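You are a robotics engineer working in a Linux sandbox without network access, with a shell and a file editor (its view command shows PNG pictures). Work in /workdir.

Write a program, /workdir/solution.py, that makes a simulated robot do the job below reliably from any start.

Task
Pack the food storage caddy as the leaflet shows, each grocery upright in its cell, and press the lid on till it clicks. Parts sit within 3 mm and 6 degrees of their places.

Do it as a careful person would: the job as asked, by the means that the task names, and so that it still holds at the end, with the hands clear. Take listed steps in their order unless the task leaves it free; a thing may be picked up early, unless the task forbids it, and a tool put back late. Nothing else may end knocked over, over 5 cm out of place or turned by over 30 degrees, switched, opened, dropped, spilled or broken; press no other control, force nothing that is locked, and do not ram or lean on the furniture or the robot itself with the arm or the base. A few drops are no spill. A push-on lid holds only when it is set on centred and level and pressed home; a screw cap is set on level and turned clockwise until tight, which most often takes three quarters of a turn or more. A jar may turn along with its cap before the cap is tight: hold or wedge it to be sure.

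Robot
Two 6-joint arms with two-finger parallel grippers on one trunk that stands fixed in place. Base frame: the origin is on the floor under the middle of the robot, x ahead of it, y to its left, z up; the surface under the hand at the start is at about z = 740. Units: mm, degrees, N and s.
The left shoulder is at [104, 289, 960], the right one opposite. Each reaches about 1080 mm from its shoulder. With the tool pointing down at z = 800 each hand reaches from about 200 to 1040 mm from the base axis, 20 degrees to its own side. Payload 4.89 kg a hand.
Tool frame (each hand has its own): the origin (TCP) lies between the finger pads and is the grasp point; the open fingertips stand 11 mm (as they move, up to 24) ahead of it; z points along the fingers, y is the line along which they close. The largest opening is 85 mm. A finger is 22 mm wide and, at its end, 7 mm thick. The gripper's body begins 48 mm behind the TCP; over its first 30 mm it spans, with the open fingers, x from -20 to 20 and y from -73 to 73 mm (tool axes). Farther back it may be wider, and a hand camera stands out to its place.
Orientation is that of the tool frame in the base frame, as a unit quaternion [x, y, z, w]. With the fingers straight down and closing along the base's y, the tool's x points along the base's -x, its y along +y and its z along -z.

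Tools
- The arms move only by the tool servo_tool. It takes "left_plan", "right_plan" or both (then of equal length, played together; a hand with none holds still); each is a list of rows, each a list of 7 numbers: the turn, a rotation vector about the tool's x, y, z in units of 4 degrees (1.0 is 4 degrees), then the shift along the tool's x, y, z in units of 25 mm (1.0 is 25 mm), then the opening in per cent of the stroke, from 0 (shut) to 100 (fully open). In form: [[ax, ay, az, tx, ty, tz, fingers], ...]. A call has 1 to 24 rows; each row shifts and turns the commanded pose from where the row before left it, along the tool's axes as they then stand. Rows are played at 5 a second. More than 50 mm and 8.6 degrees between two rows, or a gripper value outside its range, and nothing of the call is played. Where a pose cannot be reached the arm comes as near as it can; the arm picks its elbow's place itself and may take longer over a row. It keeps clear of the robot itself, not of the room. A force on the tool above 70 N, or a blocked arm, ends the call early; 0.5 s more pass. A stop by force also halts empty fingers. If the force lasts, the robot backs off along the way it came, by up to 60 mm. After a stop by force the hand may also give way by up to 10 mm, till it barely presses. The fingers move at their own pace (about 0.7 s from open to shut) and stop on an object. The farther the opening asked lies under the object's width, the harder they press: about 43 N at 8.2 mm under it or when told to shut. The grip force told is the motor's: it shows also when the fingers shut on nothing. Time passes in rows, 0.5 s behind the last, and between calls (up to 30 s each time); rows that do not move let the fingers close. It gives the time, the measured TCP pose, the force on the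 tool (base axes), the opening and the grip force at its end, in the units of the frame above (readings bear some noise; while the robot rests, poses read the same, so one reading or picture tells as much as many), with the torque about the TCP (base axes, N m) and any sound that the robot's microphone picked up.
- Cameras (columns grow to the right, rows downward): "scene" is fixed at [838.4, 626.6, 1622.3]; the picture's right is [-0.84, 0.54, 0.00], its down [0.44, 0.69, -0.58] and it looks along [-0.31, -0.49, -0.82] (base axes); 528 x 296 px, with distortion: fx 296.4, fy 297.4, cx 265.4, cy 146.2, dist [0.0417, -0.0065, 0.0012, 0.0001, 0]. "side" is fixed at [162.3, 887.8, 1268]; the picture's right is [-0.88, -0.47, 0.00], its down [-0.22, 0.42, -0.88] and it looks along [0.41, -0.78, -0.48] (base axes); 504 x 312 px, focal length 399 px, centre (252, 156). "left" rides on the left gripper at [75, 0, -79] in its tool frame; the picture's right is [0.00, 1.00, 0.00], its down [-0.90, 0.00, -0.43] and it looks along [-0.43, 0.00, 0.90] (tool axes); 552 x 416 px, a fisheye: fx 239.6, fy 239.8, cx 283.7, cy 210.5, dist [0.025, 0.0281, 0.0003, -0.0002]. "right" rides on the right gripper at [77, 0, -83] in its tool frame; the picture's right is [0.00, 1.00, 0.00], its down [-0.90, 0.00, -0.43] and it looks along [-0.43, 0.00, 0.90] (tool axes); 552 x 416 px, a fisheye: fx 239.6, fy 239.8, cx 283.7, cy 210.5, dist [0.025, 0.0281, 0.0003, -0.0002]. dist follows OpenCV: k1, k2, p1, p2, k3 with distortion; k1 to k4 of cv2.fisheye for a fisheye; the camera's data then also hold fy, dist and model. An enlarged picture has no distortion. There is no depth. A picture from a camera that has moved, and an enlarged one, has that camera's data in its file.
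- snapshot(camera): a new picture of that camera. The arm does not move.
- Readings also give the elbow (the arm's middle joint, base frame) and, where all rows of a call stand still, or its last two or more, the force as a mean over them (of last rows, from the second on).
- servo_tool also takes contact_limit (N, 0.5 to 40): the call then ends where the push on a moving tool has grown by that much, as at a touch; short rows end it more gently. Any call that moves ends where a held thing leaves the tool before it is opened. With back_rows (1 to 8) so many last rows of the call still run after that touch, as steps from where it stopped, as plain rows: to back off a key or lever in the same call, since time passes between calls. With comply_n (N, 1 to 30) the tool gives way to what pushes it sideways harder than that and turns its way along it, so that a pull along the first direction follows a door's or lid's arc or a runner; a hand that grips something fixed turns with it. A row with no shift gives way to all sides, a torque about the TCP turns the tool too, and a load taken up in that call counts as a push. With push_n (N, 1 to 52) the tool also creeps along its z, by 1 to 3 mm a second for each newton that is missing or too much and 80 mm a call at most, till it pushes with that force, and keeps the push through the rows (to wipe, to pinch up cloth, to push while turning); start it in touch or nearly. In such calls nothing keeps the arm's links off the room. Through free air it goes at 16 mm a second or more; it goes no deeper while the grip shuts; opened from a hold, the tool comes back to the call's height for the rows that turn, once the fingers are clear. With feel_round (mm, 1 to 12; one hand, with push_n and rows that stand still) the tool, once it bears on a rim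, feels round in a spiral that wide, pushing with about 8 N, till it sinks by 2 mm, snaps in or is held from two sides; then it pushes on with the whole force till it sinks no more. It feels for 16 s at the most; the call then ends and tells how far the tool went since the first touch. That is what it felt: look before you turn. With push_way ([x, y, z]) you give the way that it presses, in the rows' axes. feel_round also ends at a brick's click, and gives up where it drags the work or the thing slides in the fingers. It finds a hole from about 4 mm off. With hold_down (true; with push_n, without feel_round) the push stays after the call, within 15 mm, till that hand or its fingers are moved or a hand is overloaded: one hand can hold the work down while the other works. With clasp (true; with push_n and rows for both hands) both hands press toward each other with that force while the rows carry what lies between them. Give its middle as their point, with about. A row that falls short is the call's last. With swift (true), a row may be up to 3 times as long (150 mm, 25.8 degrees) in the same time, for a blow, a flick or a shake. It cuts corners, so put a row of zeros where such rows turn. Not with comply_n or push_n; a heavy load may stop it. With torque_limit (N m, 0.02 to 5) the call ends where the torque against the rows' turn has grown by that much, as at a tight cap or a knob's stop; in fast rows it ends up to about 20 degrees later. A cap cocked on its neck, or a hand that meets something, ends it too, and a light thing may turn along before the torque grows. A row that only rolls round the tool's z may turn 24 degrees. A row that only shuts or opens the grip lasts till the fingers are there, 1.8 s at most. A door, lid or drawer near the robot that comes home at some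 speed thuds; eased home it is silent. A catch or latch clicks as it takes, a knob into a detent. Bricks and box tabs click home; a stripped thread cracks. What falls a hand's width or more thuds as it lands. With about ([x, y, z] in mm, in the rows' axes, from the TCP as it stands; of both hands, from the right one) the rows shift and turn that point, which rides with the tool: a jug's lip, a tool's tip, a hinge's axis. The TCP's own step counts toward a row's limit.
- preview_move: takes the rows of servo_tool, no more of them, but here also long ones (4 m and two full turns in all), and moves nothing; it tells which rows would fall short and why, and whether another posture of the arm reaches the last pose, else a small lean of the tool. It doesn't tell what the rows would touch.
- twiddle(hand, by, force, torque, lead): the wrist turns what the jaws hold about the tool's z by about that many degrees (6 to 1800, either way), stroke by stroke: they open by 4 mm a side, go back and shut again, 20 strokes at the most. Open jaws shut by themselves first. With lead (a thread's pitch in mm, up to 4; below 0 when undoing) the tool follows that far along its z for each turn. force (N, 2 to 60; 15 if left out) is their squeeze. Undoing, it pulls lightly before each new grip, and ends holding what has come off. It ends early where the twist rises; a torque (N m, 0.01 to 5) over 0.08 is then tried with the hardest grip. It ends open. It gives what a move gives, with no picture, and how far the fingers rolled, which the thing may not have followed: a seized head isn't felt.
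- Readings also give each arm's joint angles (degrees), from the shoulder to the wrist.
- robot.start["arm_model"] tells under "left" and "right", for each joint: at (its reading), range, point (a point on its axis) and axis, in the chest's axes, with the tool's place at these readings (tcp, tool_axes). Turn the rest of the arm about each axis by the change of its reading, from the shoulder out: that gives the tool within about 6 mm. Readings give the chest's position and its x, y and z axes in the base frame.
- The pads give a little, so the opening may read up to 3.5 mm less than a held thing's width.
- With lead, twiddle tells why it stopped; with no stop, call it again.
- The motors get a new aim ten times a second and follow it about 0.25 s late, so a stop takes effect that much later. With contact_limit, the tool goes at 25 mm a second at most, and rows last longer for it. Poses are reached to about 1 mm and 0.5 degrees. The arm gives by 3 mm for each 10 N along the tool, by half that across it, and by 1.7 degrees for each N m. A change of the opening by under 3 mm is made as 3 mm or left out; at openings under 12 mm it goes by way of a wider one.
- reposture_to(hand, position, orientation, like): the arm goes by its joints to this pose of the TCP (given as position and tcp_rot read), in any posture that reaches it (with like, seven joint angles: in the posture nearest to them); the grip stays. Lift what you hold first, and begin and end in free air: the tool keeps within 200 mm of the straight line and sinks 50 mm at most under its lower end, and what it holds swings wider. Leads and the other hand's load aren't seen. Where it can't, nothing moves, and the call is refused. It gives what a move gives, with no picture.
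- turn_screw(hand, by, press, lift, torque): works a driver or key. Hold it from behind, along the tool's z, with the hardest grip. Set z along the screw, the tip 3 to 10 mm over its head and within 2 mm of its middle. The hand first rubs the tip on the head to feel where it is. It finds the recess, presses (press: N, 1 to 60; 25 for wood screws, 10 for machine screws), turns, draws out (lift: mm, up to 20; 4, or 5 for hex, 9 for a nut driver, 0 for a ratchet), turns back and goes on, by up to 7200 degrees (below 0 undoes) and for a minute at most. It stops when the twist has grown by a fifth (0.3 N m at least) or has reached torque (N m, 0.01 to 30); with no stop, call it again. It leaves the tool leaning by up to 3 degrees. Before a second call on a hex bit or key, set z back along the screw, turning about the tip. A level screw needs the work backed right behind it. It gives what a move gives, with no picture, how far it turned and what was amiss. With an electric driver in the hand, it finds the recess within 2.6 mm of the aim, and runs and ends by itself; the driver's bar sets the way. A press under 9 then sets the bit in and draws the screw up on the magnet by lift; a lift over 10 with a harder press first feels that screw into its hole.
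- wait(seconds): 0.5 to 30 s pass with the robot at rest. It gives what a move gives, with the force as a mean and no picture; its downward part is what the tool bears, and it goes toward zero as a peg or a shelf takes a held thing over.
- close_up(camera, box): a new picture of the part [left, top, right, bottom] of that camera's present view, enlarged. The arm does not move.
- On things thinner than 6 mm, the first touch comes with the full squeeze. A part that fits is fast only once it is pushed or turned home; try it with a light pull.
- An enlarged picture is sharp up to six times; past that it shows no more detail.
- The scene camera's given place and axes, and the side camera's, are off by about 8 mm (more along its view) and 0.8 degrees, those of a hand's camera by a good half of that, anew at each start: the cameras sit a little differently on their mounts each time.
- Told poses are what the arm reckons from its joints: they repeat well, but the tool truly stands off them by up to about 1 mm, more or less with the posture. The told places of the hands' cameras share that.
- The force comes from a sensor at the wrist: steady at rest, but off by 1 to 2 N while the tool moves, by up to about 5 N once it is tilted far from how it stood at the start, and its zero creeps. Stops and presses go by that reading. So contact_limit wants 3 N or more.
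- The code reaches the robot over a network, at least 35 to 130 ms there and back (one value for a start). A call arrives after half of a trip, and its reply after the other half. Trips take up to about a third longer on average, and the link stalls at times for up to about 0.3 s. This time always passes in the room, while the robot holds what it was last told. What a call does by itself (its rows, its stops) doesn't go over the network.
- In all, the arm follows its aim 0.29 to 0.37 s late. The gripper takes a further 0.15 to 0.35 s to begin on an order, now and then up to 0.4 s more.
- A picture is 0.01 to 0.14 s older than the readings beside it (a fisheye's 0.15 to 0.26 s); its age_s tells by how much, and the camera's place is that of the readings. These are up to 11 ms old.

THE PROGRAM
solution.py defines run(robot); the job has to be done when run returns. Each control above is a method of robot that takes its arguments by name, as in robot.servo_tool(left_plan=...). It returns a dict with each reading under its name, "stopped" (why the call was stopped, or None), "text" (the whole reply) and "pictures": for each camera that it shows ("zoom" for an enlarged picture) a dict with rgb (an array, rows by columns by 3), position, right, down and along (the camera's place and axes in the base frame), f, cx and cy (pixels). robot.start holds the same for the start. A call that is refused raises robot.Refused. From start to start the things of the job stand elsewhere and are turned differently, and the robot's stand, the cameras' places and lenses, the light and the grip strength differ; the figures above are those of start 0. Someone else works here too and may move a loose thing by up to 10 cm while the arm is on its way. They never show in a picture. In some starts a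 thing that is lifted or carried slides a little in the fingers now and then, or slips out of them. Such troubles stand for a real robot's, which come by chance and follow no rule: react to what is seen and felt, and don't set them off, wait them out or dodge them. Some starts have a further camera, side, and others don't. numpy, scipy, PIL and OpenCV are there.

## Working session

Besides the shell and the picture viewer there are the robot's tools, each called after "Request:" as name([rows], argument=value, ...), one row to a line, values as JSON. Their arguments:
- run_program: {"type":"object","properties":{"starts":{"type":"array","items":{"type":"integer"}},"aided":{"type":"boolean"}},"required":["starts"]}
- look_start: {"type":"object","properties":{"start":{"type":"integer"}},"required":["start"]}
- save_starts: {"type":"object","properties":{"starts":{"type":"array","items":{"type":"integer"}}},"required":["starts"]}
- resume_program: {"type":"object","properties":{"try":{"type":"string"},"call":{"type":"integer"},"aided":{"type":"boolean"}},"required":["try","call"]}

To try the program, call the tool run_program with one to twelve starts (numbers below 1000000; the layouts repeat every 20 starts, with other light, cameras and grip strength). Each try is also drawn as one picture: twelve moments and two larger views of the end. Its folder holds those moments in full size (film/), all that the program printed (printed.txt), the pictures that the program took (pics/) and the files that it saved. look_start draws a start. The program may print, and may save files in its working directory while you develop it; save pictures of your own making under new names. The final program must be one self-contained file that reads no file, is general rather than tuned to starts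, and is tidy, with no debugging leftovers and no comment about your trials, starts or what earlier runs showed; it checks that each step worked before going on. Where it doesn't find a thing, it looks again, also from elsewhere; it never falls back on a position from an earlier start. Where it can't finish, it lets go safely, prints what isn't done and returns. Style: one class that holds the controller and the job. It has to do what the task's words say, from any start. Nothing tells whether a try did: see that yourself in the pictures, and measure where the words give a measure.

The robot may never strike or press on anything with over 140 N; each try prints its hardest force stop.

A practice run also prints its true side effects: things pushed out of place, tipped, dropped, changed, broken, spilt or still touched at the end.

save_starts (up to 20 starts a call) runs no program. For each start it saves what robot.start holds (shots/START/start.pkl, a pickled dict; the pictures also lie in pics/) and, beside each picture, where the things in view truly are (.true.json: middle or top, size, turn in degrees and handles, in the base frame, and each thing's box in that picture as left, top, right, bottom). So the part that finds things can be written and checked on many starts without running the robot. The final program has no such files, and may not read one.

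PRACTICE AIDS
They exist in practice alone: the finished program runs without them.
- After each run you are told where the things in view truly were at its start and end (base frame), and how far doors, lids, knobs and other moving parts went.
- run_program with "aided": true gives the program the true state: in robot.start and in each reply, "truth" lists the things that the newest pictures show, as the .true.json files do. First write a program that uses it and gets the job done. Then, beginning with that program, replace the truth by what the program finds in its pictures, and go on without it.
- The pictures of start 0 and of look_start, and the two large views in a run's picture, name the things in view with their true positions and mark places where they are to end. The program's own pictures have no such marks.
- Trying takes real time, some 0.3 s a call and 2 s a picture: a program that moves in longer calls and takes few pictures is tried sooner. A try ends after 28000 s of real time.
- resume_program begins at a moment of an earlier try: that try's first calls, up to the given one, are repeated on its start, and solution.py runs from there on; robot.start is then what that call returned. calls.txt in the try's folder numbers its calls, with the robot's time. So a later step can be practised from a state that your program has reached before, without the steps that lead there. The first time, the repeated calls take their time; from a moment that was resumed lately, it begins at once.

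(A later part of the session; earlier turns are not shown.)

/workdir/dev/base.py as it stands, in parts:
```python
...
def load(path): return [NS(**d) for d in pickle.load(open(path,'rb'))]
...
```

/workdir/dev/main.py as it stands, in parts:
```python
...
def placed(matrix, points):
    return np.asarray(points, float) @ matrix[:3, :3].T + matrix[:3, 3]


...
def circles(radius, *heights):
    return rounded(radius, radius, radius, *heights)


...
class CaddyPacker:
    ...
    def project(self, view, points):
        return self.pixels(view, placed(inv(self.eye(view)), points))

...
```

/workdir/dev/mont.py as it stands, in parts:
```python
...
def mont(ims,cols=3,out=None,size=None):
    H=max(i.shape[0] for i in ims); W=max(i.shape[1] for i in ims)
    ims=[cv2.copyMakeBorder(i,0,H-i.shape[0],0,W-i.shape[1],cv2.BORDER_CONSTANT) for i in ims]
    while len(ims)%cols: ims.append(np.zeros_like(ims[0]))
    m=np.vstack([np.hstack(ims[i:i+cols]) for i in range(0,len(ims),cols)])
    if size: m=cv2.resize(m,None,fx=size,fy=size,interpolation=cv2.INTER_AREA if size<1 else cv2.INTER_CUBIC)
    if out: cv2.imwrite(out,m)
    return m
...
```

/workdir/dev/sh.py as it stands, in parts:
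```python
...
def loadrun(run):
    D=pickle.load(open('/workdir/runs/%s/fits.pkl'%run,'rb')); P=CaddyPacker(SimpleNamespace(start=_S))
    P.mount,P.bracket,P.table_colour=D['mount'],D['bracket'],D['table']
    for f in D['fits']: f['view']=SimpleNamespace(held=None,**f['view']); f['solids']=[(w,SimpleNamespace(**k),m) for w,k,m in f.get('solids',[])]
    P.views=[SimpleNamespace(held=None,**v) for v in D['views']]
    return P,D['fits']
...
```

View /workdir/runs/009_start0/film.png

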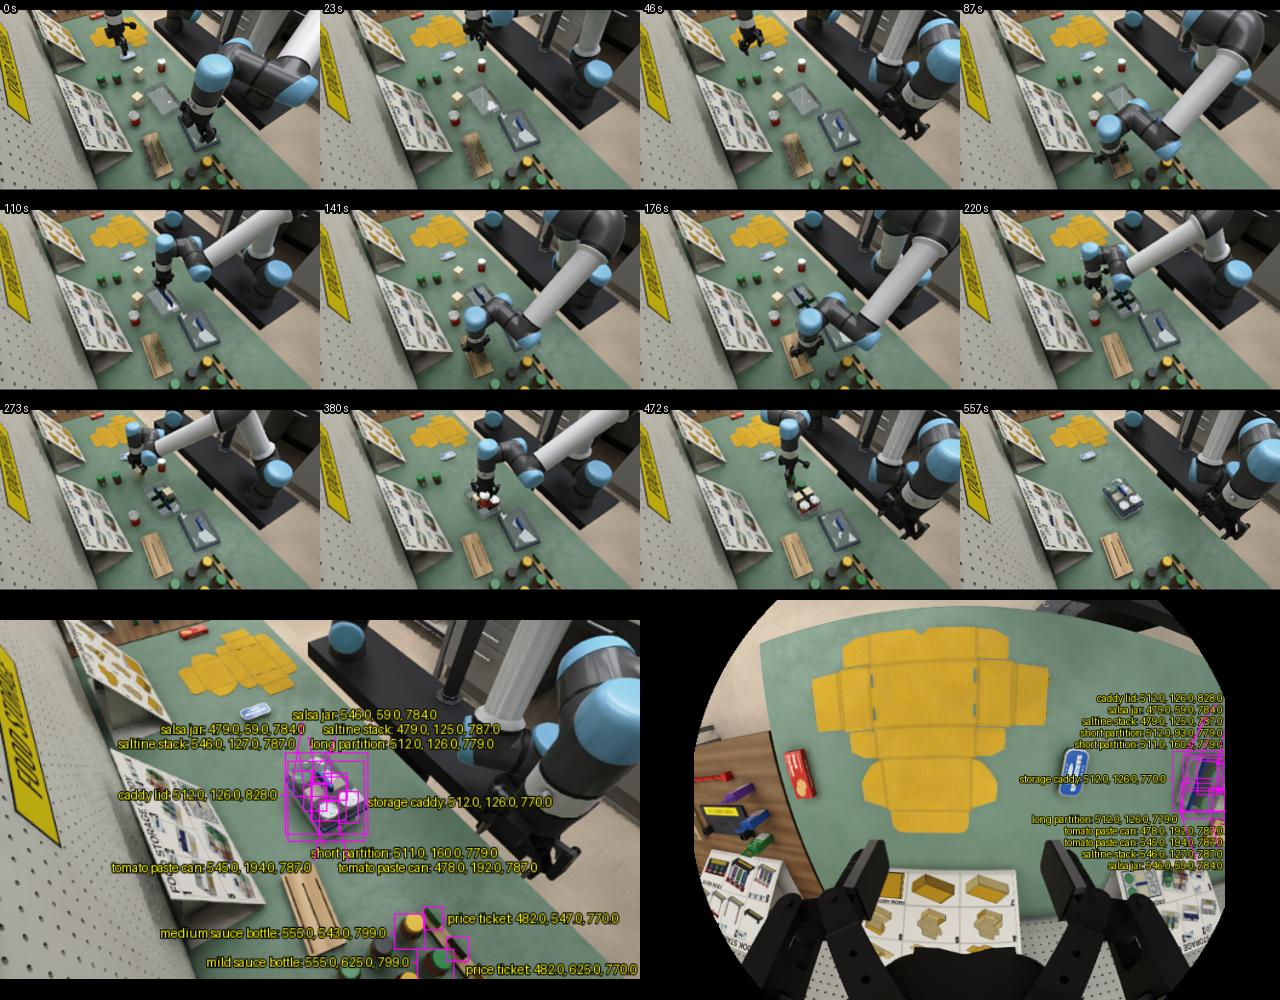

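```bash
cd /workdir && grep -v MOVED runs/009_start3/log.txt | tail -42 | head -30 | cut -c1-220; for n in 0 1 2 4 6; do echo == $n; grep -A100 'plan lid' runs/009_start$n/log.txt | grep 'FIT' | cut -c1-200; done
```

```text
[52]   mv l [802.3 318.1 918.7] yaw 78.0 {'opening': 85.3} e [-0.3 -0.3  0.5] [-0.  -0.2  0. ] F [-0.2, -0.3, -0.5] w 85.2 0.1 t 84.2 
[53]  FIT 0 long partition  sup 0.95 d [ 7.3  2.3 -0.1] [2.7 0.  0.8] at [793.3 286.6 744.9] true-est(tool) [ 0.1 -1.2 -0.1] yaw 0.2 tilt 3
[54]   mv l [801.1 325.9 850.7] yaw 78.8 {'opening': 85.3} e [-0.7  0.  -0.1] [-0.3  0.2  0.2] F [-0.1, -0.4, -0.3] w 85.2 0.1 t 86.0 
[55]  FIT 1 long partition  sup 0.95 d [-0.1  0.  -0.1] [2.7 0.  0. ] at [793.2 286.6 744.9] true-est(tool) [ 0.  -1.2 -0.2] yaw 0.2 tilt 3
[56]   mv l [793.2 286.6 846.7] yaw 78.8 {'opening': 20} e [-0.4 -0.3  0.7] [-0.3 -0.1  0.2] F [-0.1, -0.1, -0.7] w 19.6 0.0 t 88.4 
[57]   mv l [793.2 286.6 846.7] yaw 78.8  e [-0.3 -0.3  0.7] [-0.3 -0.1  0.2] F [-0.1, -0.1, -0.5] w 19.6 0.1 t 89.5 
[58]   mv l [792.9 286.4 847.3] yaw 78.9  e [-0.7 -0.8  0.2] [-0.1  0.1 -0.2] F [-0.2, -0.6, -0.4] w 19.6 0.1 t 90.6 
[59]   mv l [792.5 286.1 847. ] yaw 78.7  e [-0.3 -0.3  1. ] [-0.1  0.3  0.1] F [-0.3, -0.5, -0.4] w 19.6 0.1 t 91.8 
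[60]   mv l [792.7 286.2 847.5] yaw 78.8  e [ 0.1 -0.2  0.1] [ 0.  -0.3  0.3] F [-0.1, -0.3, -0.8] w 19.6 0.1 t 92.8 
[61]   mv l [793.2 286.6 823.7] yaw 78.8 {'contact_limit': 6} e [-0.2 -0.6  0.8] [-0.3 -0.1  0.2] F [-0.2, -0.2, -0.2] w 19.6 0.1 t 94.5 
[62]   mv l [793.2 286.6 823.7] yaw 78.8  e [-0.2 -0.6  0.8] [-0.3 -0.1  0.2] F [0.0, -0.5, -0.3] w 19.6 0.0 t 95.6 
[63]   mv l [792.8 286.5 824.3] yaw 78.9  e [-0.7 -0.6  0.4] [-0.2  0.2 -0.2] F [-0.1, -0.5, -0.5] w 19.6 0.0 t 96.7 
[64]   mv l [792.6 286.1 824.2] yaw 78.7  e [-0.6 -0.2  0.5] [0.2 0.  0.1] F [-0.6, -0.4, -0.1] w 19.6 0.1 t 97.8 
[65]   mv l [792.8 286.  824.2] yaw 78.8  e [-0.7 -0.2  0.4] [-0.3 -0.1  0.3] F [-0.2, -0.3, -0.3] w 19.6 0.0 t 99.0 
[66]   mv l [792.8 286.  824.2] yaw 78.8 {'opening': 0} e [-0.7 -0.4  0.5] [-0.1 -0.1  0.3] F [0.7, -0.5, -0.2] w 2.8 24.0 t 100.9 
[67]   mv l [793.2 286.6 843.7] yaw 78.8  e [-0.7 -0.5  0.7] [-0.3 -0.1  0.2] F [-0.3, -0.4, -0.9] w 2.8 24.0 t 102.0 
[68]   mv l [793.2 286.6 948.7] yaw 78.8  e [-0.6 -0.6  0.7] [-0.3 -0.1  0.2] F [0.0, -0.5, -1.0] w 2.8 24.3 t 103.6 
[69]   mv l [671.   39.  943.7] yaw -18.0  e [-0.4  0.6  1. ] [-0.1  0.  -0.1] F [-0.1, -0.3, -0.5] w 2.8 23.9 t 107.3 
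[70]  FIT 2 long partition HELD sup 0.96 d [ 0.1  0.4 -5.8] [-0.1 -0.2 -0.1] at [671.9  39.9 858.2] true-est(tool) [ 0.7 -0.2  0.2] yaw 0.1 tilt 0
[71]  FIT 3 caddy  sup 1.00 d [ 0.1  0.1 -0.7] [ 0.  -0.   0.8] at [671.1  39.1 739.3] true-est(tool) [ 0.1 -0.1 -0.7] yaw 0.2 tilt 0
[72]   mv l [671.2  38.5 890.5] yaw -17.1  e [-0.1  0.8  0.8] [-0.  -0.  -0.1] F [-0.3, -0.2, -0.4] w 2.8 24.2 t 109.6 
[73]  FIT 4 long partition HELD sup 0.96 d [ 0.1  0.1 -0.1] [-0.   0.   0.1] at [671.6  40.  805.1] true-est(tool) [ 0.6 -0.1  0.1] yaw 0.1 tilt 0
[74]  FIT 5 caddy  sup 1.00 d [-0.4 -0.   0.1] [0. 0. 0.] at [670.8  39.2 739.5] true-est(tool) [-0.3 -0.1 -0.5] yaw 0.2 tilt 0
[75]   mv l [670.7  38.5 888.6] yaw -17.2  e [-0.8  1.   0.9] [ 0.  -0.  -0.2] F [-0.2, -0.4, -0.5] w 2.8 23.6 t 111.6 
[76]   mv l [670.   38.  889.2] yaw -17.3  e [-0.4  0.8  0.6] [ 0.  -0.  -0.3] F [-0.1, -0.2, -0.5] w 2.8 23.9 t 112.7 
[77]   mv l [670.7  38.5 831.6] yaw -17.2 {'contact_limit': 5} e [-0.4 -0.2 -3.3] [-0.2 -0.3 -0. ] F [0.1, -0.4, 0.2] w 2.8 24.0 t 116.7 STOP stopped in row 15 (left hand): the force on the tool changed by as much as was
[77]    TEXT stopped in row 15 (left hand): the force on the tool changed by as much as was asked; the commanded pose now lies on the row's line, as far along as the tool got
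[77] short 6.302505098512825
[77] Traceback (most recent call last):
  File "solution.py", line 816, in run
== 0
[370]  FIT 72 lid  sup 1.00 d [ 0.7 -0.8  0.4] [ 0.  -0.  -2.3] at [444.  375.6 740.4] true-est(tool) [ 0.6 -0.1  0.4] yaw 0.3 tilt 0
[372]  FIT 73 lid  sup 1.00 d [ 0.2 -0.2  0.1] [ 0.  0. -0.] at [444.2 375.8 740.5] true-est(tool) [0.8 0.  0.5] yaw 0.3 tilt 0
[388]  FIT 74 lid HELD sup 0.93 d [-0.1  0.3  0.3] [-0.1  0.  -0. ] at [512.  125.6 865.1] true-est(tool) [ 0.4 -0.1  0.1] yaw 0.1 tilt 0
[389]  FIT 75 caddy  sup 0.90 d [-0.2 -0.4 -0.5] [ 0.   0.  -0.1] at [510.2 126.7 739.4] true-est(tool) [ 0.3 -0.2 -0.6] yaw 0.5 tilt 0
[391]  FIT 76 lid HELD sup 0.93 d [-0.1 -0.   0.1] [0.  0.1 0. ] at [511.5 126.  837.4] true-est(tool) [-0.   0.4  0.4] yaw 0.0 tilt 0
[392]  FIT 77 caddy  sup 0.92 d [ 0.1 -0.   0.2] [-0.  0.  0.] at [510.2 126.7 739.6] true-est(tool) [ 0.4 -0.2 -0.4] yaw 0.5 tilt 0
[408]  FIT 78 caddy  sup 0.75 d [ 0.8 -0.   0.6] [-0.  -0.   0.1] at [510.2 125.9 740.3] true-est(tool) [0.1 1.8 0.3] yaw 0.4 tilt 0
[409]  FIT 79 lid  sup 0.82 d [0.5 0.4 0. ] [-0.  0.  0.] at [512.3 125.3 791.3] true-est(tool) [ 0.7 -0.3  0.3] yaw 0.3 tilt 0
== 1
[361]  FIT 72 lid  sup 0.90 d [0.  1.6 0.1] [-0.   0.   0.2] at [476.8 325.4 740.1] true-est(tool) [0.9 0.2 0. ] yaw -0.2 tilt 0
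[363]  FIT 73 lid  sup 0.88 d [-0.4  0.1  0.2] [-0. -0.  0.] at [476.5 325.7 740.2] true-est(tool) [0.5 0.  0.2] yaw -0.2 tilt 0
[378]  FIT 74 lid HELD sup 0.99 d [-0.2  0.   0.5] [-0.  -0.1  0. ] at [526.6  30.9 864.8] true-est(tool) [ 0.5 -0.1 -0.2] yaw -0.4 tilt 0
[379]  FIT 75 caddy  sup 0.90 d [0.9 0.1 0.4] [0.  0.  0.1] at [529.9  31.2 740. ] true-est(tool) [ 0.7 -0.6 -0. ] yaw 0.2 tilt 0
[381]  FIT 76 lid HELD sup 0.99 d [-0.1 -0.   0.1] [-0.  0. -0.] at [530.2  31.7 836.7] true-est(tool) [ 1.1 -0.3  0.7] yaw 0.1 tilt 0
[382]  FIT 77 caddy  sup 0.89 d [-0.2  0.1  0.2] [ 0. -0. -0.] at [529.8  31.4 740.1] true-est(tool) [ 0.5 -0.7  0.1] yaw 0.2 tilt 0
[395]  FIT 78 caddy  sup 0.77 d [-3.9 -1.1 -1.8] [0.  0.  0.3] at [525.9  32.2 738.4] true-est(tool) [-4.2  0.9 -1.6] yaw -0.1 tilt 0
[396]  FIT 79 lid  sup 0.92 d [-0.  -0.1  0.5] [-0. -0.  0.] at [531.3  30.6 791. ] true-est(tool) [ 1.4 -0.2 -0. ] yaw 0.0 tilt 0
== 2
[367]  FIT 72 lid  sup 1.00 d [0.1 0.1 0. ] [-0.   0.   0.7] at [436.9 180.1 740. ] true-est(tool) [ 0.1 -0.1  0. ] yaw 0.3 tilt 0
[369]  FIT 73 lid  sup 1.00 d [-0.   0.1  0.1] [-0. -0.  0.] at [436.8 180.1 740.1] true-est(tool) [ 0.1 -0.2  0.1] yaw 0.3 tilt 0
[384]  FIT 74 lid HELD sup 1.00 d [-0.2  0.4 -0.6] [-0.1 -0.  -0.1] at [574.5 -36.7 863.2] true-est(tool) [ 0.5 -0.4 -0.8] yaw 0.6 tilt 0
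[385]  FIT 75 caddy  sup 0.94 d [-0.2  0.4  0. ] [ 0.  0. -0.] at [575.1 -38.  739. ] true-est(tool) [ 1.1  0.1 -1. ] yaw -0.4 tilt 0
[387]  FIT 76 lid HELD sup 1.00 d [ 0.1  0.  -0.1] [ 0.  -0.1  0. ] at [574.8 -37.9 836.2] true-est(tool) [ 0.8 -0.1 -0.8] yaw 0.6 tilt 0
[388]  FIT 77 caddy  sup 0.94 d [-0.2  0.1  0.2] [0. 0. 0.] at [575.3 -38.  739.2] true-est(tool) [ 1.3  0.2 -0.8] yaw -0.4 tilt 0
[404]  FIT 78 caddy  sup 0.62 d [ 4.9 -0.9  0.3] [-0.  -0.   0.7] at [570.3 -37.8 739.5] true-est(tool) [-4.6 -0.9 -0.5] yaw -1.0 tilt 0
[405]  FIT 79 lid  sup 0.86 d [3.7 0.3 2. ] [-0.  -0.   0.3] at [580.2 -36.8 786.4] true-est(tool) [ 5.3 -0.4 -4.6] yaw -0.7 tilt 0
== 4
[370]  FIT 72 lid  sup 0.90 d [0.8 1.1 0.3] [-0.  0. -1.] at [459.3 351.  740.3] true-est(tool) [ 0.2 -0.3  0.3] yaw 0.0 tilt 0
[372]  FIT 73 lid  sup 0.89 d [0.  0.1 0.3] [-0. -0. -0.] at [459.4 351.1 740.6] true-est(tool) [ 0.2 -0.4  0.6] yaw 0.1 tilt 0
[387]  FIT 74 lid HELD sup 1.00 d [-0.2  0.   1.3] [-0.  -0.2  0.2] at [632.8 131.5 864.7] true-est(tool) [-0.1 -0.4  0.7] yaw -0.4 tilt 0
[388]  FIT 75 caddy  sup 0.93 d [-0.4 -0.1 -0.6] [ 0.  -0.   0.1] at [633.  131.7 740.7] true-est(tool) [ 0.1 -0.7  0.7] yaw -0.2 tilt 0
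[390]  FIT 76 lid HELD sup 1.00 d [0.  0.  0.1] [-0.  -0.1  0.1] at [632.3 132.2 835.1] true-est(tool) [ 0.3 -0.2  1.1] yaw -0.4 tilt 0
[391]  FIT 77 caddy  sup 0.93 d [-0.  -0.2 -0.1] [ 0. -0. -0.] at [633.  131.5 740.6] true-est(tool) [ 0.  -0.5  0.6] yaw -0.2 tilt 0
[406]  FIT 78 caddy  sup 0.76 d [-4.1  0.2  0.3] [ 0.  -0.  -0.1] at [629.  131.3 741. ] true-est(tool) [-4.  -0.6  0.9] yaw -0.1 tilt 0
[407]  FIT 79 lid  sup 0.93 d [ 3.6 -0.1  1.9] [-0.  -0.  -0.1] at [638.3 131.9 787.2] true-est(tool) [ 5.4 -0.5 -3.7] yaw -0.2 tilt 0
== 6
[365]  FIT 72 lid  sup 1.00 d [0.3 0.7 0.6] [ 0.  -0.  -0.1] at [602.2 270.8 740.6] true-est(tool) [ 1.4 -0.5  0.4] yaw 0.1 tilt 0
[367]  FIT 73 lid  sup 1.00 d [-0.5  0.3  0.2] [ 0. -0.  0.] at [601.7 270.9 740.7] true-est(tool) [ 0.9 -0.8  0.6] yaw 0.1 tilt 0
[382]  FIT 74 lid HELD sup 1.00 d [-0.1  0.4 -9.9] [-0.1  0.1 -0.1] at [802.2 -73.  856.8] true-est(tool) [ 0.3 -0.1  0.8] yaw 0.2 tilt 0
[383]  FIT 75 caddy  sup 0.96 d [-0.6 -0.9 -0.3] [0.  0.  0.1] at [801.5 -71.4 740.4] true-est(tool) [-0.3  0.5  0.5] yaw 0.3 tilt 0
[385]  FIT 76 lid HELD sup 1.00 d [-0.  0.  0.] [0. 0. 0.] at [801.5 -72.3 838.4] true-est(tool) [0.1 0.2 0.3] yaw 0.2 tilt 0
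[386]  FIT 77 caddy  sup 0.96 d [-0.1 -0.2 -0.1] [-0.  0.  0.] at [801.3 -71.3 740.3] true-est(tool) [-0.2  0.4  0.3] yaw 0.2 tilt 0
[399]  FIT 78 caddy  sup 0.84 d [-0.8  0.8 -1.4] [ 0. -0.  0.] at [802.3 -70.7 738.9] true-est(tool) [ 0.  -0.8 -1.1] yaw 0.2 tilt 0
[400]  FIT 79 lid  sup 0.44 d [ 3.9 -0.6  0.3] [0. 0. 2.] at [804.5 -63.4 777. ] true-est(tool) [  5.8   0.2 -14.9] yaw -1.6 tilt 0
```

```bash
cd /workdir && grep -A100 'plan lid' runs/009_start6/log.txt | grep -v MOVED | cut -c1-240 | tail -45
```

```text
[385]  FIT 76 lid HELD sup 1.00 d [-0.  0.  0.] [0. 0. 0.] at [801.5 -72.3 838.4] true-est(tool) [0.1 0.2 0.3] yaw 0.2 tilt 0
[386]  FIT 77 caddy  sup 0.96 d [-0.1 -0.2 -0.1] [-0.  0.  0.] at [801.3 -71.3 740.3] true-est(tool) [-0.2  0.4  0.3] yaw 0.2 tilt 0
[387]   mv r [801.4 -74.7 924.1] yaw 80.8  e [ 0.2  0.4 -1.6] [ 0.4  0.4 -0.1] F [-0.2, -0.5, -1.3] w 14.0 31.6 t 500.1 
[388]   mv r [801.7 -74.4 923. ] yaw 80.8  e [ 0.2  0.9 -1.3] [0.3 0.2 0. ] F [-0.2, -0.7, -0.9] w 14.0 32.0 t 501.2 
[389]   mv r [802.1 -74.4 922.9] yaw 80.9  e [-0.3  0.5 -1.4] [0.4 0.2 0.1] F [0.0, -0.6, -1.2] w 14.0 31.5 t 502.2 
[390]   mv r [801.9 -74.7 922.8] yaw 81.0  e [-0.6  0.3 -1.5] [0.5 0.2 0.2] F [-0.1, -0.6, -1.5] w 14.0 31.8 t 503.3 
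[391]   mv r [801.4 -74.7 893.1] yaw 80.8 {'contact_limit': 5} e [-0.2 -0.  -1.6] [ 0.1 -0.   0.1] F [-0.2, -0.7, -1.3] w 14.0 32.1 t 505.1 
[392]   mv r [801.4 -74.7 893.1] yaw 80.8  e [-0.2  0.1 -1.6] [ 0.1 -0.   0.1] F [-0.2, -0.7, -1.1] w 14.0 32.0 t 506.2 
[393]   mv r [801.4 -74.7 882.1] yaw 80.8 {'contact_limit': 5} e [-0.3  0.4 -1.6] [ 0.1 -0.   0.1] F [0.1, -0.8, -0.9] w 14.0 31.4 t 507.5 
[394]   mv r [801.4 -74.7 874.1] yaw 80.8 {'contact_limit': 4} e [-1.1  0.2 -8. ] [ 0.1 -0.  -0.1] F [-0.1, -0.8, 1.2] w 14.0 31.9 t 509.0 STOP stopped in row 5 (right hand): the force on the tool changed by as much as was asked; the comman
[394]    TEXT stopped in row 5 (right hand): the force on the tool changed by as much as was asked; the commanded pose now lies on the row's line, as far along as the tool got
[394] short 3.0752477524154074
[395]    KEY heard snap
[395]   mv r [801.2 -74.7 882.2] yaw 80.9 {'push_n': 45} e [-1.9 -0.7 16.7] [ 0.4 -0.1  0.1] F [-10.5, -6.9, 42.9] w 14.0 32.3 t 513.9 
[395] pressed -13.22475224758466 clock: 513.9
left_position: [448.5, 560.3, 1100.6]
left_tcp_rot: [0.001, 1.0, 0.001, 0.0]
left_ft_force: [0.4, 0.0, -0.4]
left_mean force: [0.73, -0.04, -0.23]
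left_ft_torque: [0.0, 0.07, -0.01]
left_gripper_width: 85.2
left_grasp_force: 0.1
left_joint angles: [-38.6, -13.4, 0.0, 108.0, 94.6, 90.1, -38.7]
left_elbow: [-12.1, 352.9, 1374.0]
right_position: [802.6, -70.6, 865.9]
right_tcp_rot: [-0.646, 0.76, 0.044, 0.057]
right_ft_force: [-10.5, -6.9, 42.9]
right_mean force: [-8.9, -6.62, 34.79]
right_ft_torque: [0.04, 0.51, 0.04]
right_gripper_width: 14.0
right_grasp_force: 32.3
right_joint angles: [13.5, 49.5, 0.0, 61.0, 114.1, 82.5, -67.0]
right_elbow: [373.0, -337.9, 1236.0]
right joints allow a turn about the tool's z of: [240.0, -100.0]
chest position: [-1.0, 0.0, 959.9]
chest axes: [[1.0, 0.0, 0.0014], [0.0, 1.0, 0.0001], [-0.0014, -0.0001, 1.0]]
heard: snap
[396]   mv r [802.6 -70.6 865.9] yaw 80.7 {'opening': 35} e [-0.1 -0.8  0.1] [-0.2 -0.1  0. ] F [0.1, -0.6, 0.3] w 35.2 0.1 t 516.5 
[397]   mv r [802.6 -70.6 908.9] yaw 80.7  e [ 1.7  1.3 24.2] [-0.2 -0.1  0. ] F [-0.1, -0.4, -0.1] w 35.2 0.1 t 517.8 
[398]   mv r [801.8 -68.7 884.7] yaw 80.7 {'opening': 85.3} e [-0.1  0.   0.2] [ 0.3  0.3 -0. ] F [0.2, -1.0, 0.1] w 85.2 0.0 t 520.0 
[399]  FIT 78 caddy  sup 0.84 d [-0.8  0.8 -1.4] [ 0. -0.  0.] at [802.3 -70.7 738.9] true-est(tool) [ 0.  -0.8 -1.1] yaw 0.2 tilt 0
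[400]  FIT 79 lid  sup 0.44 d [ 3.9 -0.6  0.3] [0. 0. 2.] at [804.5 -63.4 777. ] true-est(tool) [  5.8   0.2 -14.9] yaw -1.6 tilt 0
[400] RESULT lid [  3.67  -0.5  -12.08] [-0.47 -0.13 -0.15]
[401]   mv r [801.8 -68.7 910. ] yaw 80.7  e [ 0.2 -0.3  0.2] [ 0.3  0.3 -0. ] F [0.2, -0.7, -0.2] w 85.2 0.1 t 521.3 
[402]   mv r [ 450. -560. 1100.] yaw -0.0 {'opening': 85.3} e [-1.8  0.4 -1.4] [ 0.1 -0.2 -0.2] F [0.3, -0.5, 0.5] w 85.2 0.2 t 525.0 
```

```bash
cd /workdir && ls -la --time-style=full-iso runs/009_start*/log.txt runs/009_start*/film.png; sed -n '394,400p' runs/009_start6/calls.txt | cut -c1-400; for n in 0 1 2 4; do grep -A100 'plan lid' runs/009_start$n/log.txt | grep ' mv ' | tail -7 | head -5 | cut -c1-170; echo; done; grep HELD runs/009_start*/log.txt | awk -F'd \\[' '{print $0}' | cut -c1-190 | python -c "
import sys,re
for l in sys.stdin:
    m=re.search(r' d \[([^\]]*)\] \[([^\]]*)\].*true-est\(tool\) \[([^\]]*)\]',l)
    d=[float(x) for x in m[1].split()]; r=[float(x) for x in m[2].split()]; t=[float(x) for x in m[3].split()]
    if abs(d[2])>2.5 or max(map(abs,t))>1.5 or max(map(abs,r))>1.2: print(l.strip()[9:])
"
```

```text
-rw-r--r-- 1 agent agent 1671620 1970-01-01 00:00:00.000000000 +0000 runs/009_start0/film.png
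-rw-r--r-- 1 agent agent   57480 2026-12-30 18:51:15.175614082 +0000 runs/009_start0/log.txt
-rw-r--r-- 1 agent agent 1593245 1970-01-01 00:00:00.000000000 +0000 runs/009_start1/film.png
-rw-r--r-- 1 agent agent   56343 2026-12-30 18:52:26.491610880 +0000 runs/009_start1/log.txt
-rw-r--r-- 1 agent agent 1574260 1970-01-01 00:00:00.000000000 +0000 runs/009_start2/film.png
-rw-r--r-- 1 agent agent   57787 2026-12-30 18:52:26.511610879 +0000 runs/009_start2/log.txt
-rw-r--r-- 1 agent agent 1756296 1970-01-01 00:00:00.000000000 +0000 runs/009_start3/film.png
-rw-r--r-- 1 agent agent    8029 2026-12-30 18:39:49.439644878 +0000 runs/009_start3/log.txt
-rw-r--r-- 1 agent agent 1654899 1970-01-01 00:00:00.000000000 +0000 runs/009_start4/film.png
-rw-r--r-- 1 agent agent   57642 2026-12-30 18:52:05.323611830 +0000 runs/009_start4/log.txt
-rw-r--r-- 1 agent agent 1616965 1970-01-01 00:00:00.000000000 +0000 runs/009_start6/film.png
-rw-r--r-- 1 agent agent   57081 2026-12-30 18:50:50.455615192 +0000 runs/009_start6/log.txt
394 509.0 s servo_tool
395 513.9 s servo_tool
396 516.5 s servo_tool
397 517.8 s servo_tool
398 520.0 s servo_tool
399 520.1 s close_up
400 520.4 s close_up
[403]   mv l [509.9 126.6 864.2] yaw -89.5 {'contact_limit': 4} e [-1.   0.8 -7.6] [ 0.2  0.2 -0.1] F [0.4, 0.7, 0.2] w 14.0 40.1 t 540.9 STOP stopped in row 3 (left hand
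[404]   mv l [510.7 125.6 871.8] yaw -89.4 {'push_n': 45} e [-0.2  0.5  1.3] [-0.5 -0.  -0. ] F [-9.5, 5.3, 42.8] w 14.0 39.7 t 545.8 
[405]   mv l [510.7 125.6 871.8] yaw -89.4 {'opening': 35} e [-0.4  1.   1.2] [-0.5 -0.  -0. ] F [1.2, -0.2, 0.0] w 35.1 0.1 t 548.6 
[406]   mv l [510.7 125.6 914.8] yaw -89.4  e [ 0.1  0.2 19.9] [-0.2 -0.4  0. ] F [1.0, 0.3, -0.3] w 35.1 0.0 t 549.9 
[407]   mv l [510.8 125.8 894.9] yaw -89.4 {'opening': 85.3} e [-0.   0.1  0. ] [ 0.1 -0.1 -0. ] F [1.1, 0.5, -0.3] w 85.3 0.0 t 552.6 

[390]   mv l [530.   31.3 864. ] yaw -27.2 {'contact_limit': 4} e [-0.4 -0.5 -7.5] [-0.2 -0.3 -0.1] F [0.4, -0.6, 0.9] w 13.9 33.3 t 574.8 STOP stopped in row 4 (left han
[391]   mv l [530.1  30.6 871.5] yaw -27.1 {'push_n': 45} e [-0.6  0.6  2. ] [ 0.2 -0.3 -0. ] F [-7.6, 3.1, 43.1] w 13.9 33.5 t 579.9 
[392]   mv l [530.1  30.6 871.5] yaw -27.1 {'opening': 35} e [-0.7  0.7  1.9] [ 0.2 -0.3 -0. ] F [-0.2, -0.7, 0.1] w 35.3 0.1 t 583.2 
[393]   mv l [530.1  30.6 914.5] yaw -27.1  e [ 0.3  0.1 21.7] [-0.1  0.1  0. ] F [0.2, -0.3, -0.2] w 35.3 0.1 t 584.6 
[394]   mv l [530.   30.9 892.8] yaw -27.1 {'opening': 85.3} e [-0.  -0.1 -0.1] [0. 0. 0.] F [0.2, -0.4, 0.0] w 85.1 0.1 t 587.0 

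[399]   mv r [575.6 -38.6 865.2] yaw 8.4 {'contact_limit': 4} e [-0.3  0.4 -6.7] [ 0.1 -0.1  0. ] F [0.2, -0.5, 0.5] w 14.0 22.6 t 574.1 STOP stopped in row 4 (right hand
[400]   mv r [575.9 -38.1 871.9] yaw 8.4 {'push_n': 45} e [-0.5 -0.3  7.4] [-0.1 -0.2  0. ] F [-6.9, -4.0, 43.3] w 14.0 23.4 t 579.1 
[401]   mv r [576.4 -38.3 864.5] yaw 8.4 {'opening': 35} e [-0.1 -0.  -0.1] [-0.   0.1  0. ] F [0.0, -0.4, 0.3] w 34.3 0.0 t 582.5 
[402]   mv r [576.4 -38.3 907.5] yaw 8.4  e [ 1.  -0.2 20.4] [ 0.3  0.4 -0. ] F [-0.2, -0.6, -0.3] w 34.3 0.1 t 584.2 
[403]   mv r [575.5 -38.6 887.1] yaw 8.4 {'opening': 85.3} e [-0.1 -0.  -0.1] [-0. -0. -0.] F [0.1, -0.9, -0.4] w 85.3 0.1 t 587.1 

[401]   mv l [633.6 131.4 871.2] yaw 3.9 {'contact_limit': 5} e [-0.2  0.4 -0.6] [ 0.  -0.2 -0.1] F [0.3, 0.5, 1.5] w 14.0 22.4 t 560.2 STOP stopped in row 4 (left hand):
[402]   mv l [633.7 131.9 871.8] yaw 4.0 {'push_n': 45} e [-1.  -0.5  8.3] [-0.1 -0.2 -0. ] F [-5.7, 3.1, 43.7] w 14.0 22.7 t 565.2 
[403]   mv l [634.7 131.5 863.5] yaw 4.0 {'opening': 35} e [-0.1 -0.  -0.1] [-0.   0.1  0. ] F [-0.2, 0.5, 0.3] w 34.4 0.1 t 568.4 
[404]   mv l [634.7 131.5 906.5] yaw 4.0  e [ 1.   0.4 21.3] [-0.1  0.7  0. ] F [0.1, 0.3, -0.2] w 34.4 0.1 t 569.8 
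[405]   mv l [633.7 131.9 885.2] yaw 4.0 {'opening': 85.3} e [ 0.  -0.1 -0.2] [ 0. -0. -0.] F [0.0, -0.3, -0.6] w 85.1 0.0 t 572.3 

start0/log.txt:[105]  FIT 10 short partition HELD sup 0.90 d [ 0.1  0.3 -1.8] [-0.1 -0.1 -0.1] at [509.3 160.3 863. ] true-est(tool) [ 0.1 -0.3  3. ] yaw -0.3 tilt 0
start0/log.txt:[175]  FIT 26 saltine stack HELD sup 1.00 d [ -0.1   0.2 -10.7] [-0.   0.   0.1] at [476.2 127.7 853.3] true-est(tool) [0.4 0.1 0.3] yaw 0.2 tilt 0
start0/log.txt:[315]  FIT 58 jar HELD sup 0.89 d [-0.5  0.3 -6.2] [-0.   1.6 -0. ] at [476.8  59.6 859.2] true-est(tool) [-0.2 -0.5  0.1] yaw -0.0 tilt 0
start0/log.txt:[351]  FIT 66 jar HELD sup 0.70 d [-1.7  0.  -5.4] [-0.   0.6 -0. ] at [542.3  61.9 858.9] true-est(tool) [-0.8 -0.2 -0.1] yaw -0.0 tilt 0
start1/log.txt:[141]  FIT 20 short partition HELD sup 0.91 d [-0.1  0.  -0.1] [ 0. -0. -0.] at [559.3  16.5 805.3] true-est(tool) [ 0.5 -0.1 -1.7] yaw 0.4 tilt 0
start1/log.txt:[342]  FIT 66 jar HELD sup 0.58 d [-0.6 -0.   0.5] [0.  0.3 0. ] at [602.9  30.1 865.2] true-est(tool) [-1.8 -0.5  1.2] yaw -0.0 tilt 0
start1/log.txt:[345]  FIT 68 jar HELD sup 0.60 d [-0.4  0.  -0. ] [-0.   0.4 -0. ] at [602.7  29.6 836.9] true-est(tool) [-1.8 -0.2  0.9] yaw 0.0 tilt 0
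start2/log.txt:[214]  FIT 34 saltine stack HELD sup 0.97 d [-0.1  0.6 -1.2] [-0.1  0.1 -0.1] at [580.4 -71.2 862.9] true-est(tool) [ 0.4 -1.7 -1.1] yaw -0.1 tilt 1
start2/log.txt:[321]  FIT 60 jar HELD sup 0.74 d [-0.9  0.  -0.3] [-0.   1.4  0. ] at [504.6 -14.2 835.3] true-est(tool) [ 0.1 -0.6  0.3] yaw 0.0 tilt 1
start2/log.txt:[349]  FIT 66 jar HELD sup 0.61 d [-0.8  0.8 -0.9] [-0.   1.3  0. ] at [513.2 -80.8 864.5] true-est(tool) [ 0.5  0.5 -0.5] yaw 0.0 tilt 0
start3/log.txt:[70]  FIT 2 long partition HELD sup 0.96 d [ 0.1  0.4 -5.8] [-0.1 -0.2 -0.1] at [671.9  39.9 858.2] true-est(tool) [ 0.7 -0.2  0.2] yaw 0.1 tilt 0
start4/log.txt:[248]  FIT 44 can HELD sup 0.99 d [-0.1  0.   0.5] [ 0.1 -0.1  0. ] at [568.5  93.7 836.7] true-est(tool) [-0.7  0.   1.7] yaw -0.0 tilt 0
start4/log.txt:[283]  FIT 52 can HELD sup 0.99 d [-0.2  0.1  0.9] [ 0.  -0.1  0. ] at [563.5 160.  837.1] true-est(tool) [-1.3 -0.4  2.1] yaw 0.0 tilt 0
start4/log.txt:[351]  FIT 66 jar HELD sup 0.76 d [-0.2 -0.   0.9] [-0.   1.6  0. ] at [696.2 169.3 864. ] true-est(tool) [ 0.2 -0.   1. ] yaw -0.0 tilt 0
start6/log.txt:[70]  FIT 2 long partition HELD sup 0.93 d [ 0.3  0.6 -4.9] [-0.1 -0.1  0.4] at [800.2 -72.4 859.7] true-est(tool) [ 1.6 -0.2  1.2] yaw 0.2 tilt 0
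start6/log.txt:[104]  FIT 10 short partition HELD sup 0.83 d [ 1.5  0.7 -0.8] [-0.1 -0.1  0.3] at [808.1 -35.6 864.6] true-est(tool) [ 1.9 -0.7 -0.6] yaw 0.0 tilt 0
start6/log.txt:[139]  FIT 18 short partition HELD sup 0.88 d [-0.5  0.5 -9.3] [-0.1 -0.3 -0.1] at [ 796.8 -103.3  856.1] true-est(tool) [ 2.2 -0.9  5.7] yaw 0.5 tilt 1
start6/log.txt:[142]  FIT 20 short partition HELD sup 0.83 d [ 0.8  0.2 -4. ] [ 0.  -0.1  0.1] at [ 797.8 -103.8  802.1] true-est(tool) [ 1.4 -0.1  1.8] yaw 0.3 tilt 1
start6/log.txt:[176]  FIT 28 saltine stack HELD sup 0.76 d [-1.3 -0.5  4.3] [ 0.1 -1.  -0.2] at [767.9 -66.8 840.6] true-est(tool) [-0.9  0.9  4.6] yaw 0.3 tilt 0
start6/log.txt:[207]  FIT 34 saltine stack HELD sup 0.72 d [-2.6  0.3  4.8] [-0.1 -1.  -0. ] at [834.  -76.3 870.8] true-est(tool) [-1.9  0.3  4.8] yaw 0.4 tilt 0
start6/log.txt:[210]  FIT 36 saltine stack HELD sup 0.88 d [ 1.4  0.  -4.7] [0. 1. 0.] at [837.8 -77.4 833.5] true-est(tool) [1.4 0.3 0.5] yaw 0.4 tilt 1
start6/log.txt:[280]  FIT 52 can HELD sup 1.00 d [-0.  -0.1  0. ] [-0.2 -0.  -0. ] at [846.1 -11.2 837.7] true-est(tool) [-0.6  0.7  1.8] yaw -0.0 tilt 1
start6/log.txt:[382]  FIT 74 lid HELD sup 1.00 d [-0.1  0.4 -9.9] [-0.1  0.1 -0.1] at [802.2 -73.  856.8] true-est(tool) [ 0.3 -0.1  0.8] yaw 0.2 tilt 0
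```

```bash
cd /workdir && python dev/sh.py 009_start6 18 20 28 34 009_start1 66 009_start2 66; grep plan runs/009_start6/log.txt | cut -c1-150
```

```text
[50]  plan long partition [905. 225.] -> [800. -72.] cost 7.94 left take 93 put 81 lean -15
[83]  plan short partition [833. 225.] -> [806.54 -36.65] cost 3.47 left take 90 put -9 lean 8
[83]  plan short partition [872. 222.] -> [806.54 -36.65] cost 3.37 left take -87 put -9 lean 8
[119]  plan short partition [833. 225.] -> [ 797.32 -104.15] cost 3.82 left take 90 put -9 lean 15
[154]  plan saltine stack [629.   9.] -> [769.36 -65.73] cost 0.31 right take 3 put -9 lean 0
[154]  plan saltine stack [ 599. -336.] -> [769.36 -65.73] cost 0.34 right take 18 put -9 lean 0
[187]  plan saltine stack [ 599. -336.] -> [835.46 -76.77] cost 0.37 right take 18 put -9 lean 0
[222]  plan can [ 920. -264.] -> [780.    -0.04] cost 1.89 right take -0 put -54 lean 8
[222]  plan can [683. 114.] -> [780.    -0.04] cost 0.29 right take -0 put -54 lean 0
[257]  plan can [ 920. -264.] -> [846.28 -11.18] cost 1.95 right take -0 put 36 lean 8
[292]  plan jar [ 692. -252.] -> [ 757.74 -131.96] cost 0.13 right take -0 put 36 lean 0
[292]  plan jar [ 575. -180.] -> [ 757.74 -131.96] cost 0.13 right take -0 put 36 lean 0
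[327]  plan jar [ 575. -180.] -> [ 824.22 -142.41] cost 0.29 right take -0 put -54 lean 0
[362]  plan lid [602. 270.] -> [802.27 -72.22] cost 2.43 right take 12 put 81 lean 8
```

View /workdir/v/a.png

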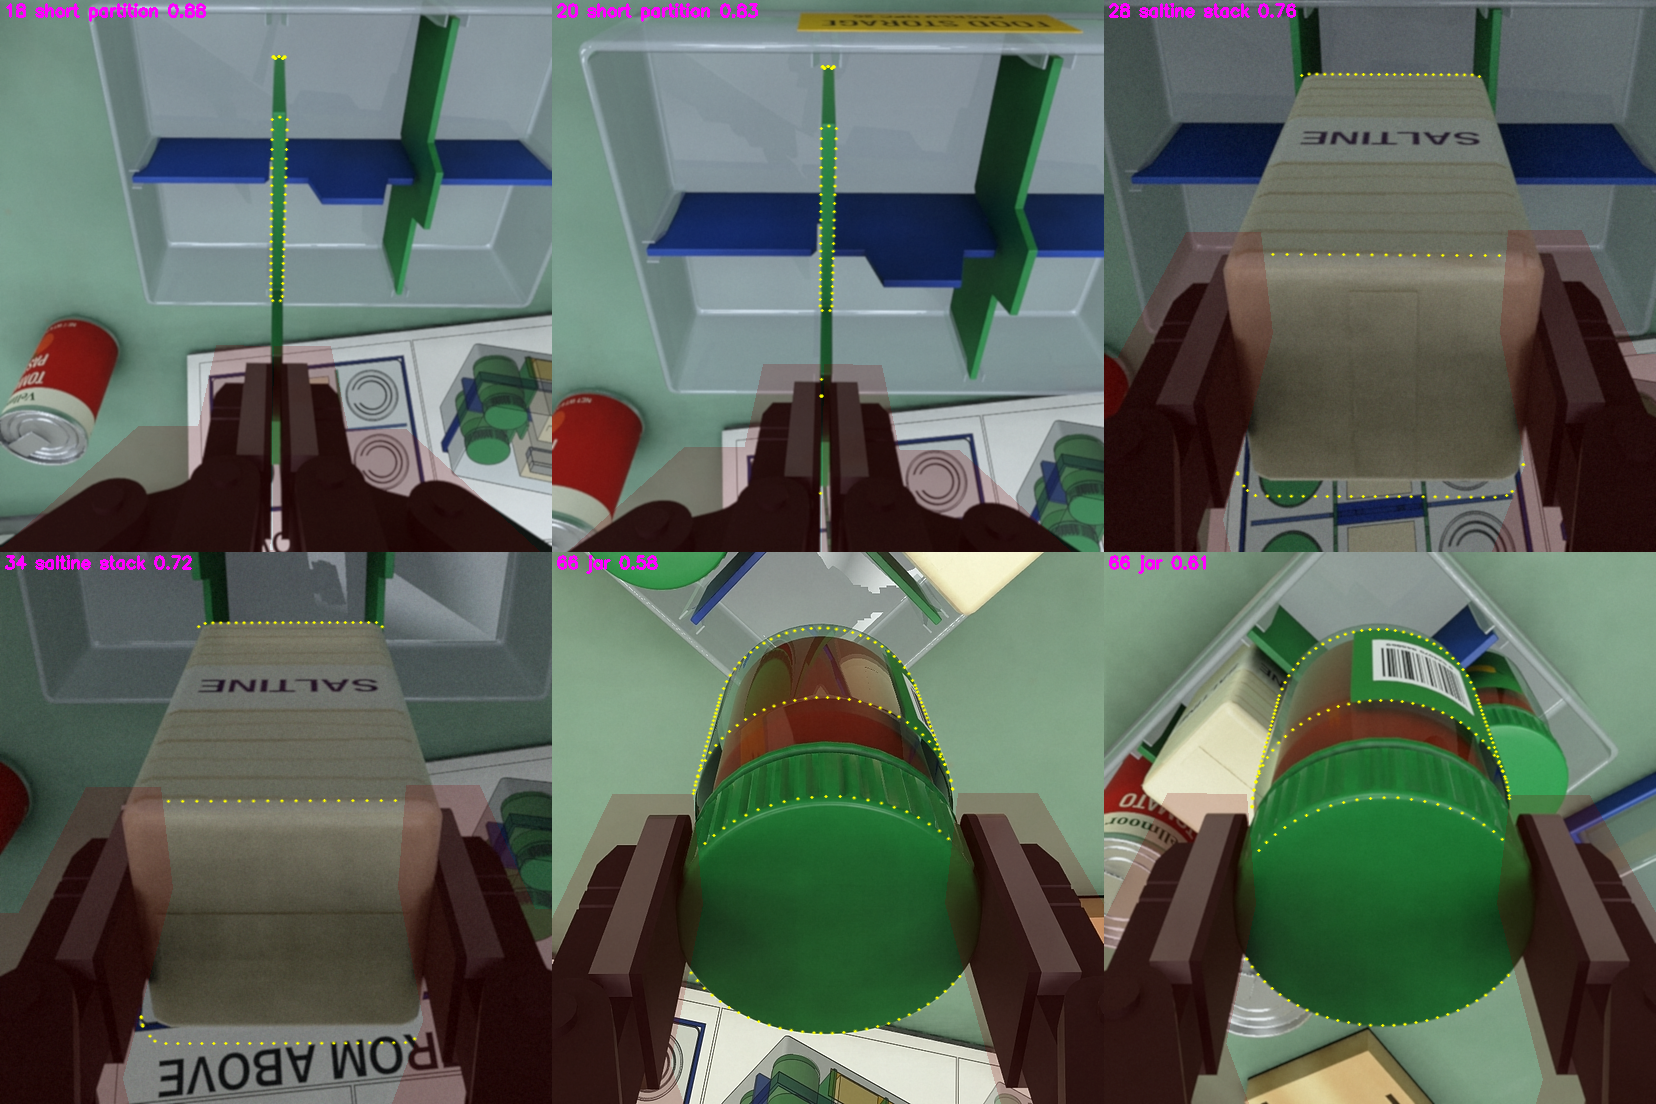

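```bash
cd /workdir && ls runs/009_start0 && cat > dev/fin.py <<'E'
import sys,pickle,numpy as np,glob
np.set_printoptions(suppress=True,precision=1,linewidth=200)
SE={'long partition':[(0,0)],'short partition':[(-33.5,0),(33.5,0)],'saltine stack':[(0,-33.5),(0,33.5)],'tomato paste can':[(-67,-33.5),(-67,33.5)],'salsa jar':[(67,-33.5),(67,33.5)],'caddy lid':[(0,0)]}
for run in sys.argv[1:]:
    T=pickle.load(open(run+'/fits.pkl','rb'))['trace']
    last={}
    for c,h,held,rd,tr in T:
        for n in {t['name'] for t in tr}:
            l=[t for t in tr if t['name']==n]
            if n in SE and len(l)==len(SE[n]) or n=='storage caddy': last[n]=l
    cad=last['storage caddy'][0]; c=complex(*cad['centre'][:2])
    lp=last['long partition'][0]; yaw=cad['yaw']
    out=[]
    for n,ss in SE.items():
        for t in last.get(n,[]):
            p=(complex(*t['centre'][:2])-c)*np.exp(-1j*np.radians(yaw)); e=min((p-complex(*s) for s in ss),key=abs)
            out.append('%s %.1f%s'%(n.split()[-1][:3] if 'part' not in n else n[:2],abs(e),'(%.1f,%.1f)'%(e.real,e.imag) if abs(e)>2 else '')+('' if t['centre'][2] in(779,787,784,828) else ' z%d'%t['centre'][2])+(' tilt%d'%t['tilt'] if t.get('tilt') else ''))
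    print(run[5:],' | '.join(out))
E
python dev/fin.py runs/009_start{0,1,2,4,6}
cat > dev/b2.py <<'E'
from sh import *
ims=[]
for run,i in (('009_start1',58),('009_start2',58),('009_start4',66)):
    P,F=loadrun(run); f=F[i]; v=f['view']; im=cv2.resize(np.ascontiguousarray(v.rgb[...,::-1]),None,fx=1.5,fy=1.5,interpolation=cv2.INTER_CUBIC)
    im=(255*(im/255.)**.7).astype(np.uint8)
    for r,z,c in((24.4,79,(0,255,255)),(24.4,66,(255,0,255)),(26,49,(255,255,0)),(26,9.5,(255,255,0)),(26,2,(0,0,255))):
        for q in P.project(v,placed(f['guess'],circles(r,z))): cv2.circle(im,tuple(int(x) for x in ((q+.5)*1.5-.5)*16),20,c,-1,cv2.LINE_AA,4)
    ims.append(im[60:760,100:730])
mont(ims,3,'/workdir/v/a.png')
E
cd dev && python b2.py
```

```text
calls.txt
film
film.png
fits.pkl
log.txt
pics
printed.txt
solution.py
009_start0 lo 0.0 | sh 0.7 | sh 0.8 | sta 0.7 | sta 0.6 | can 0.8 | can 0.8 | jar 0.9 | jar 0.9 | lid 0.0
009_start1 lo 1.0 | sh 1.2 | sh 0.8 | sta 0.3 | sta 0.3 | can 0.6 | can 2.0 | jar 0.4 | jar 0.9 | lid 0.0
009_start2 lo 1.0 | sh 0.9 | sh 0.4 | sta 0.4 | sta 0.4 | can 1.0 | can 1.5 | jar 3.5(-2.7,2.3) | jar 1.8 | lid 0.0
009_start4 lo 0.0 | sh 0.5 | sh 0.5 | sta 0.7 | sta 0.9 | can 1.4 | can 1.9 | jar 1.8 | jar 1.8 | lid 0.0
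009_start6 lo 0.0 | sh 0.3 | sh 0.3 | sta 0.9 | sta 2.2(-1.1,1.9) | can 1.7 | can 2.7(-1.4,2.2) | jar 1.1 | jar 2.9(2.3,1.8) | lid 0.0
```

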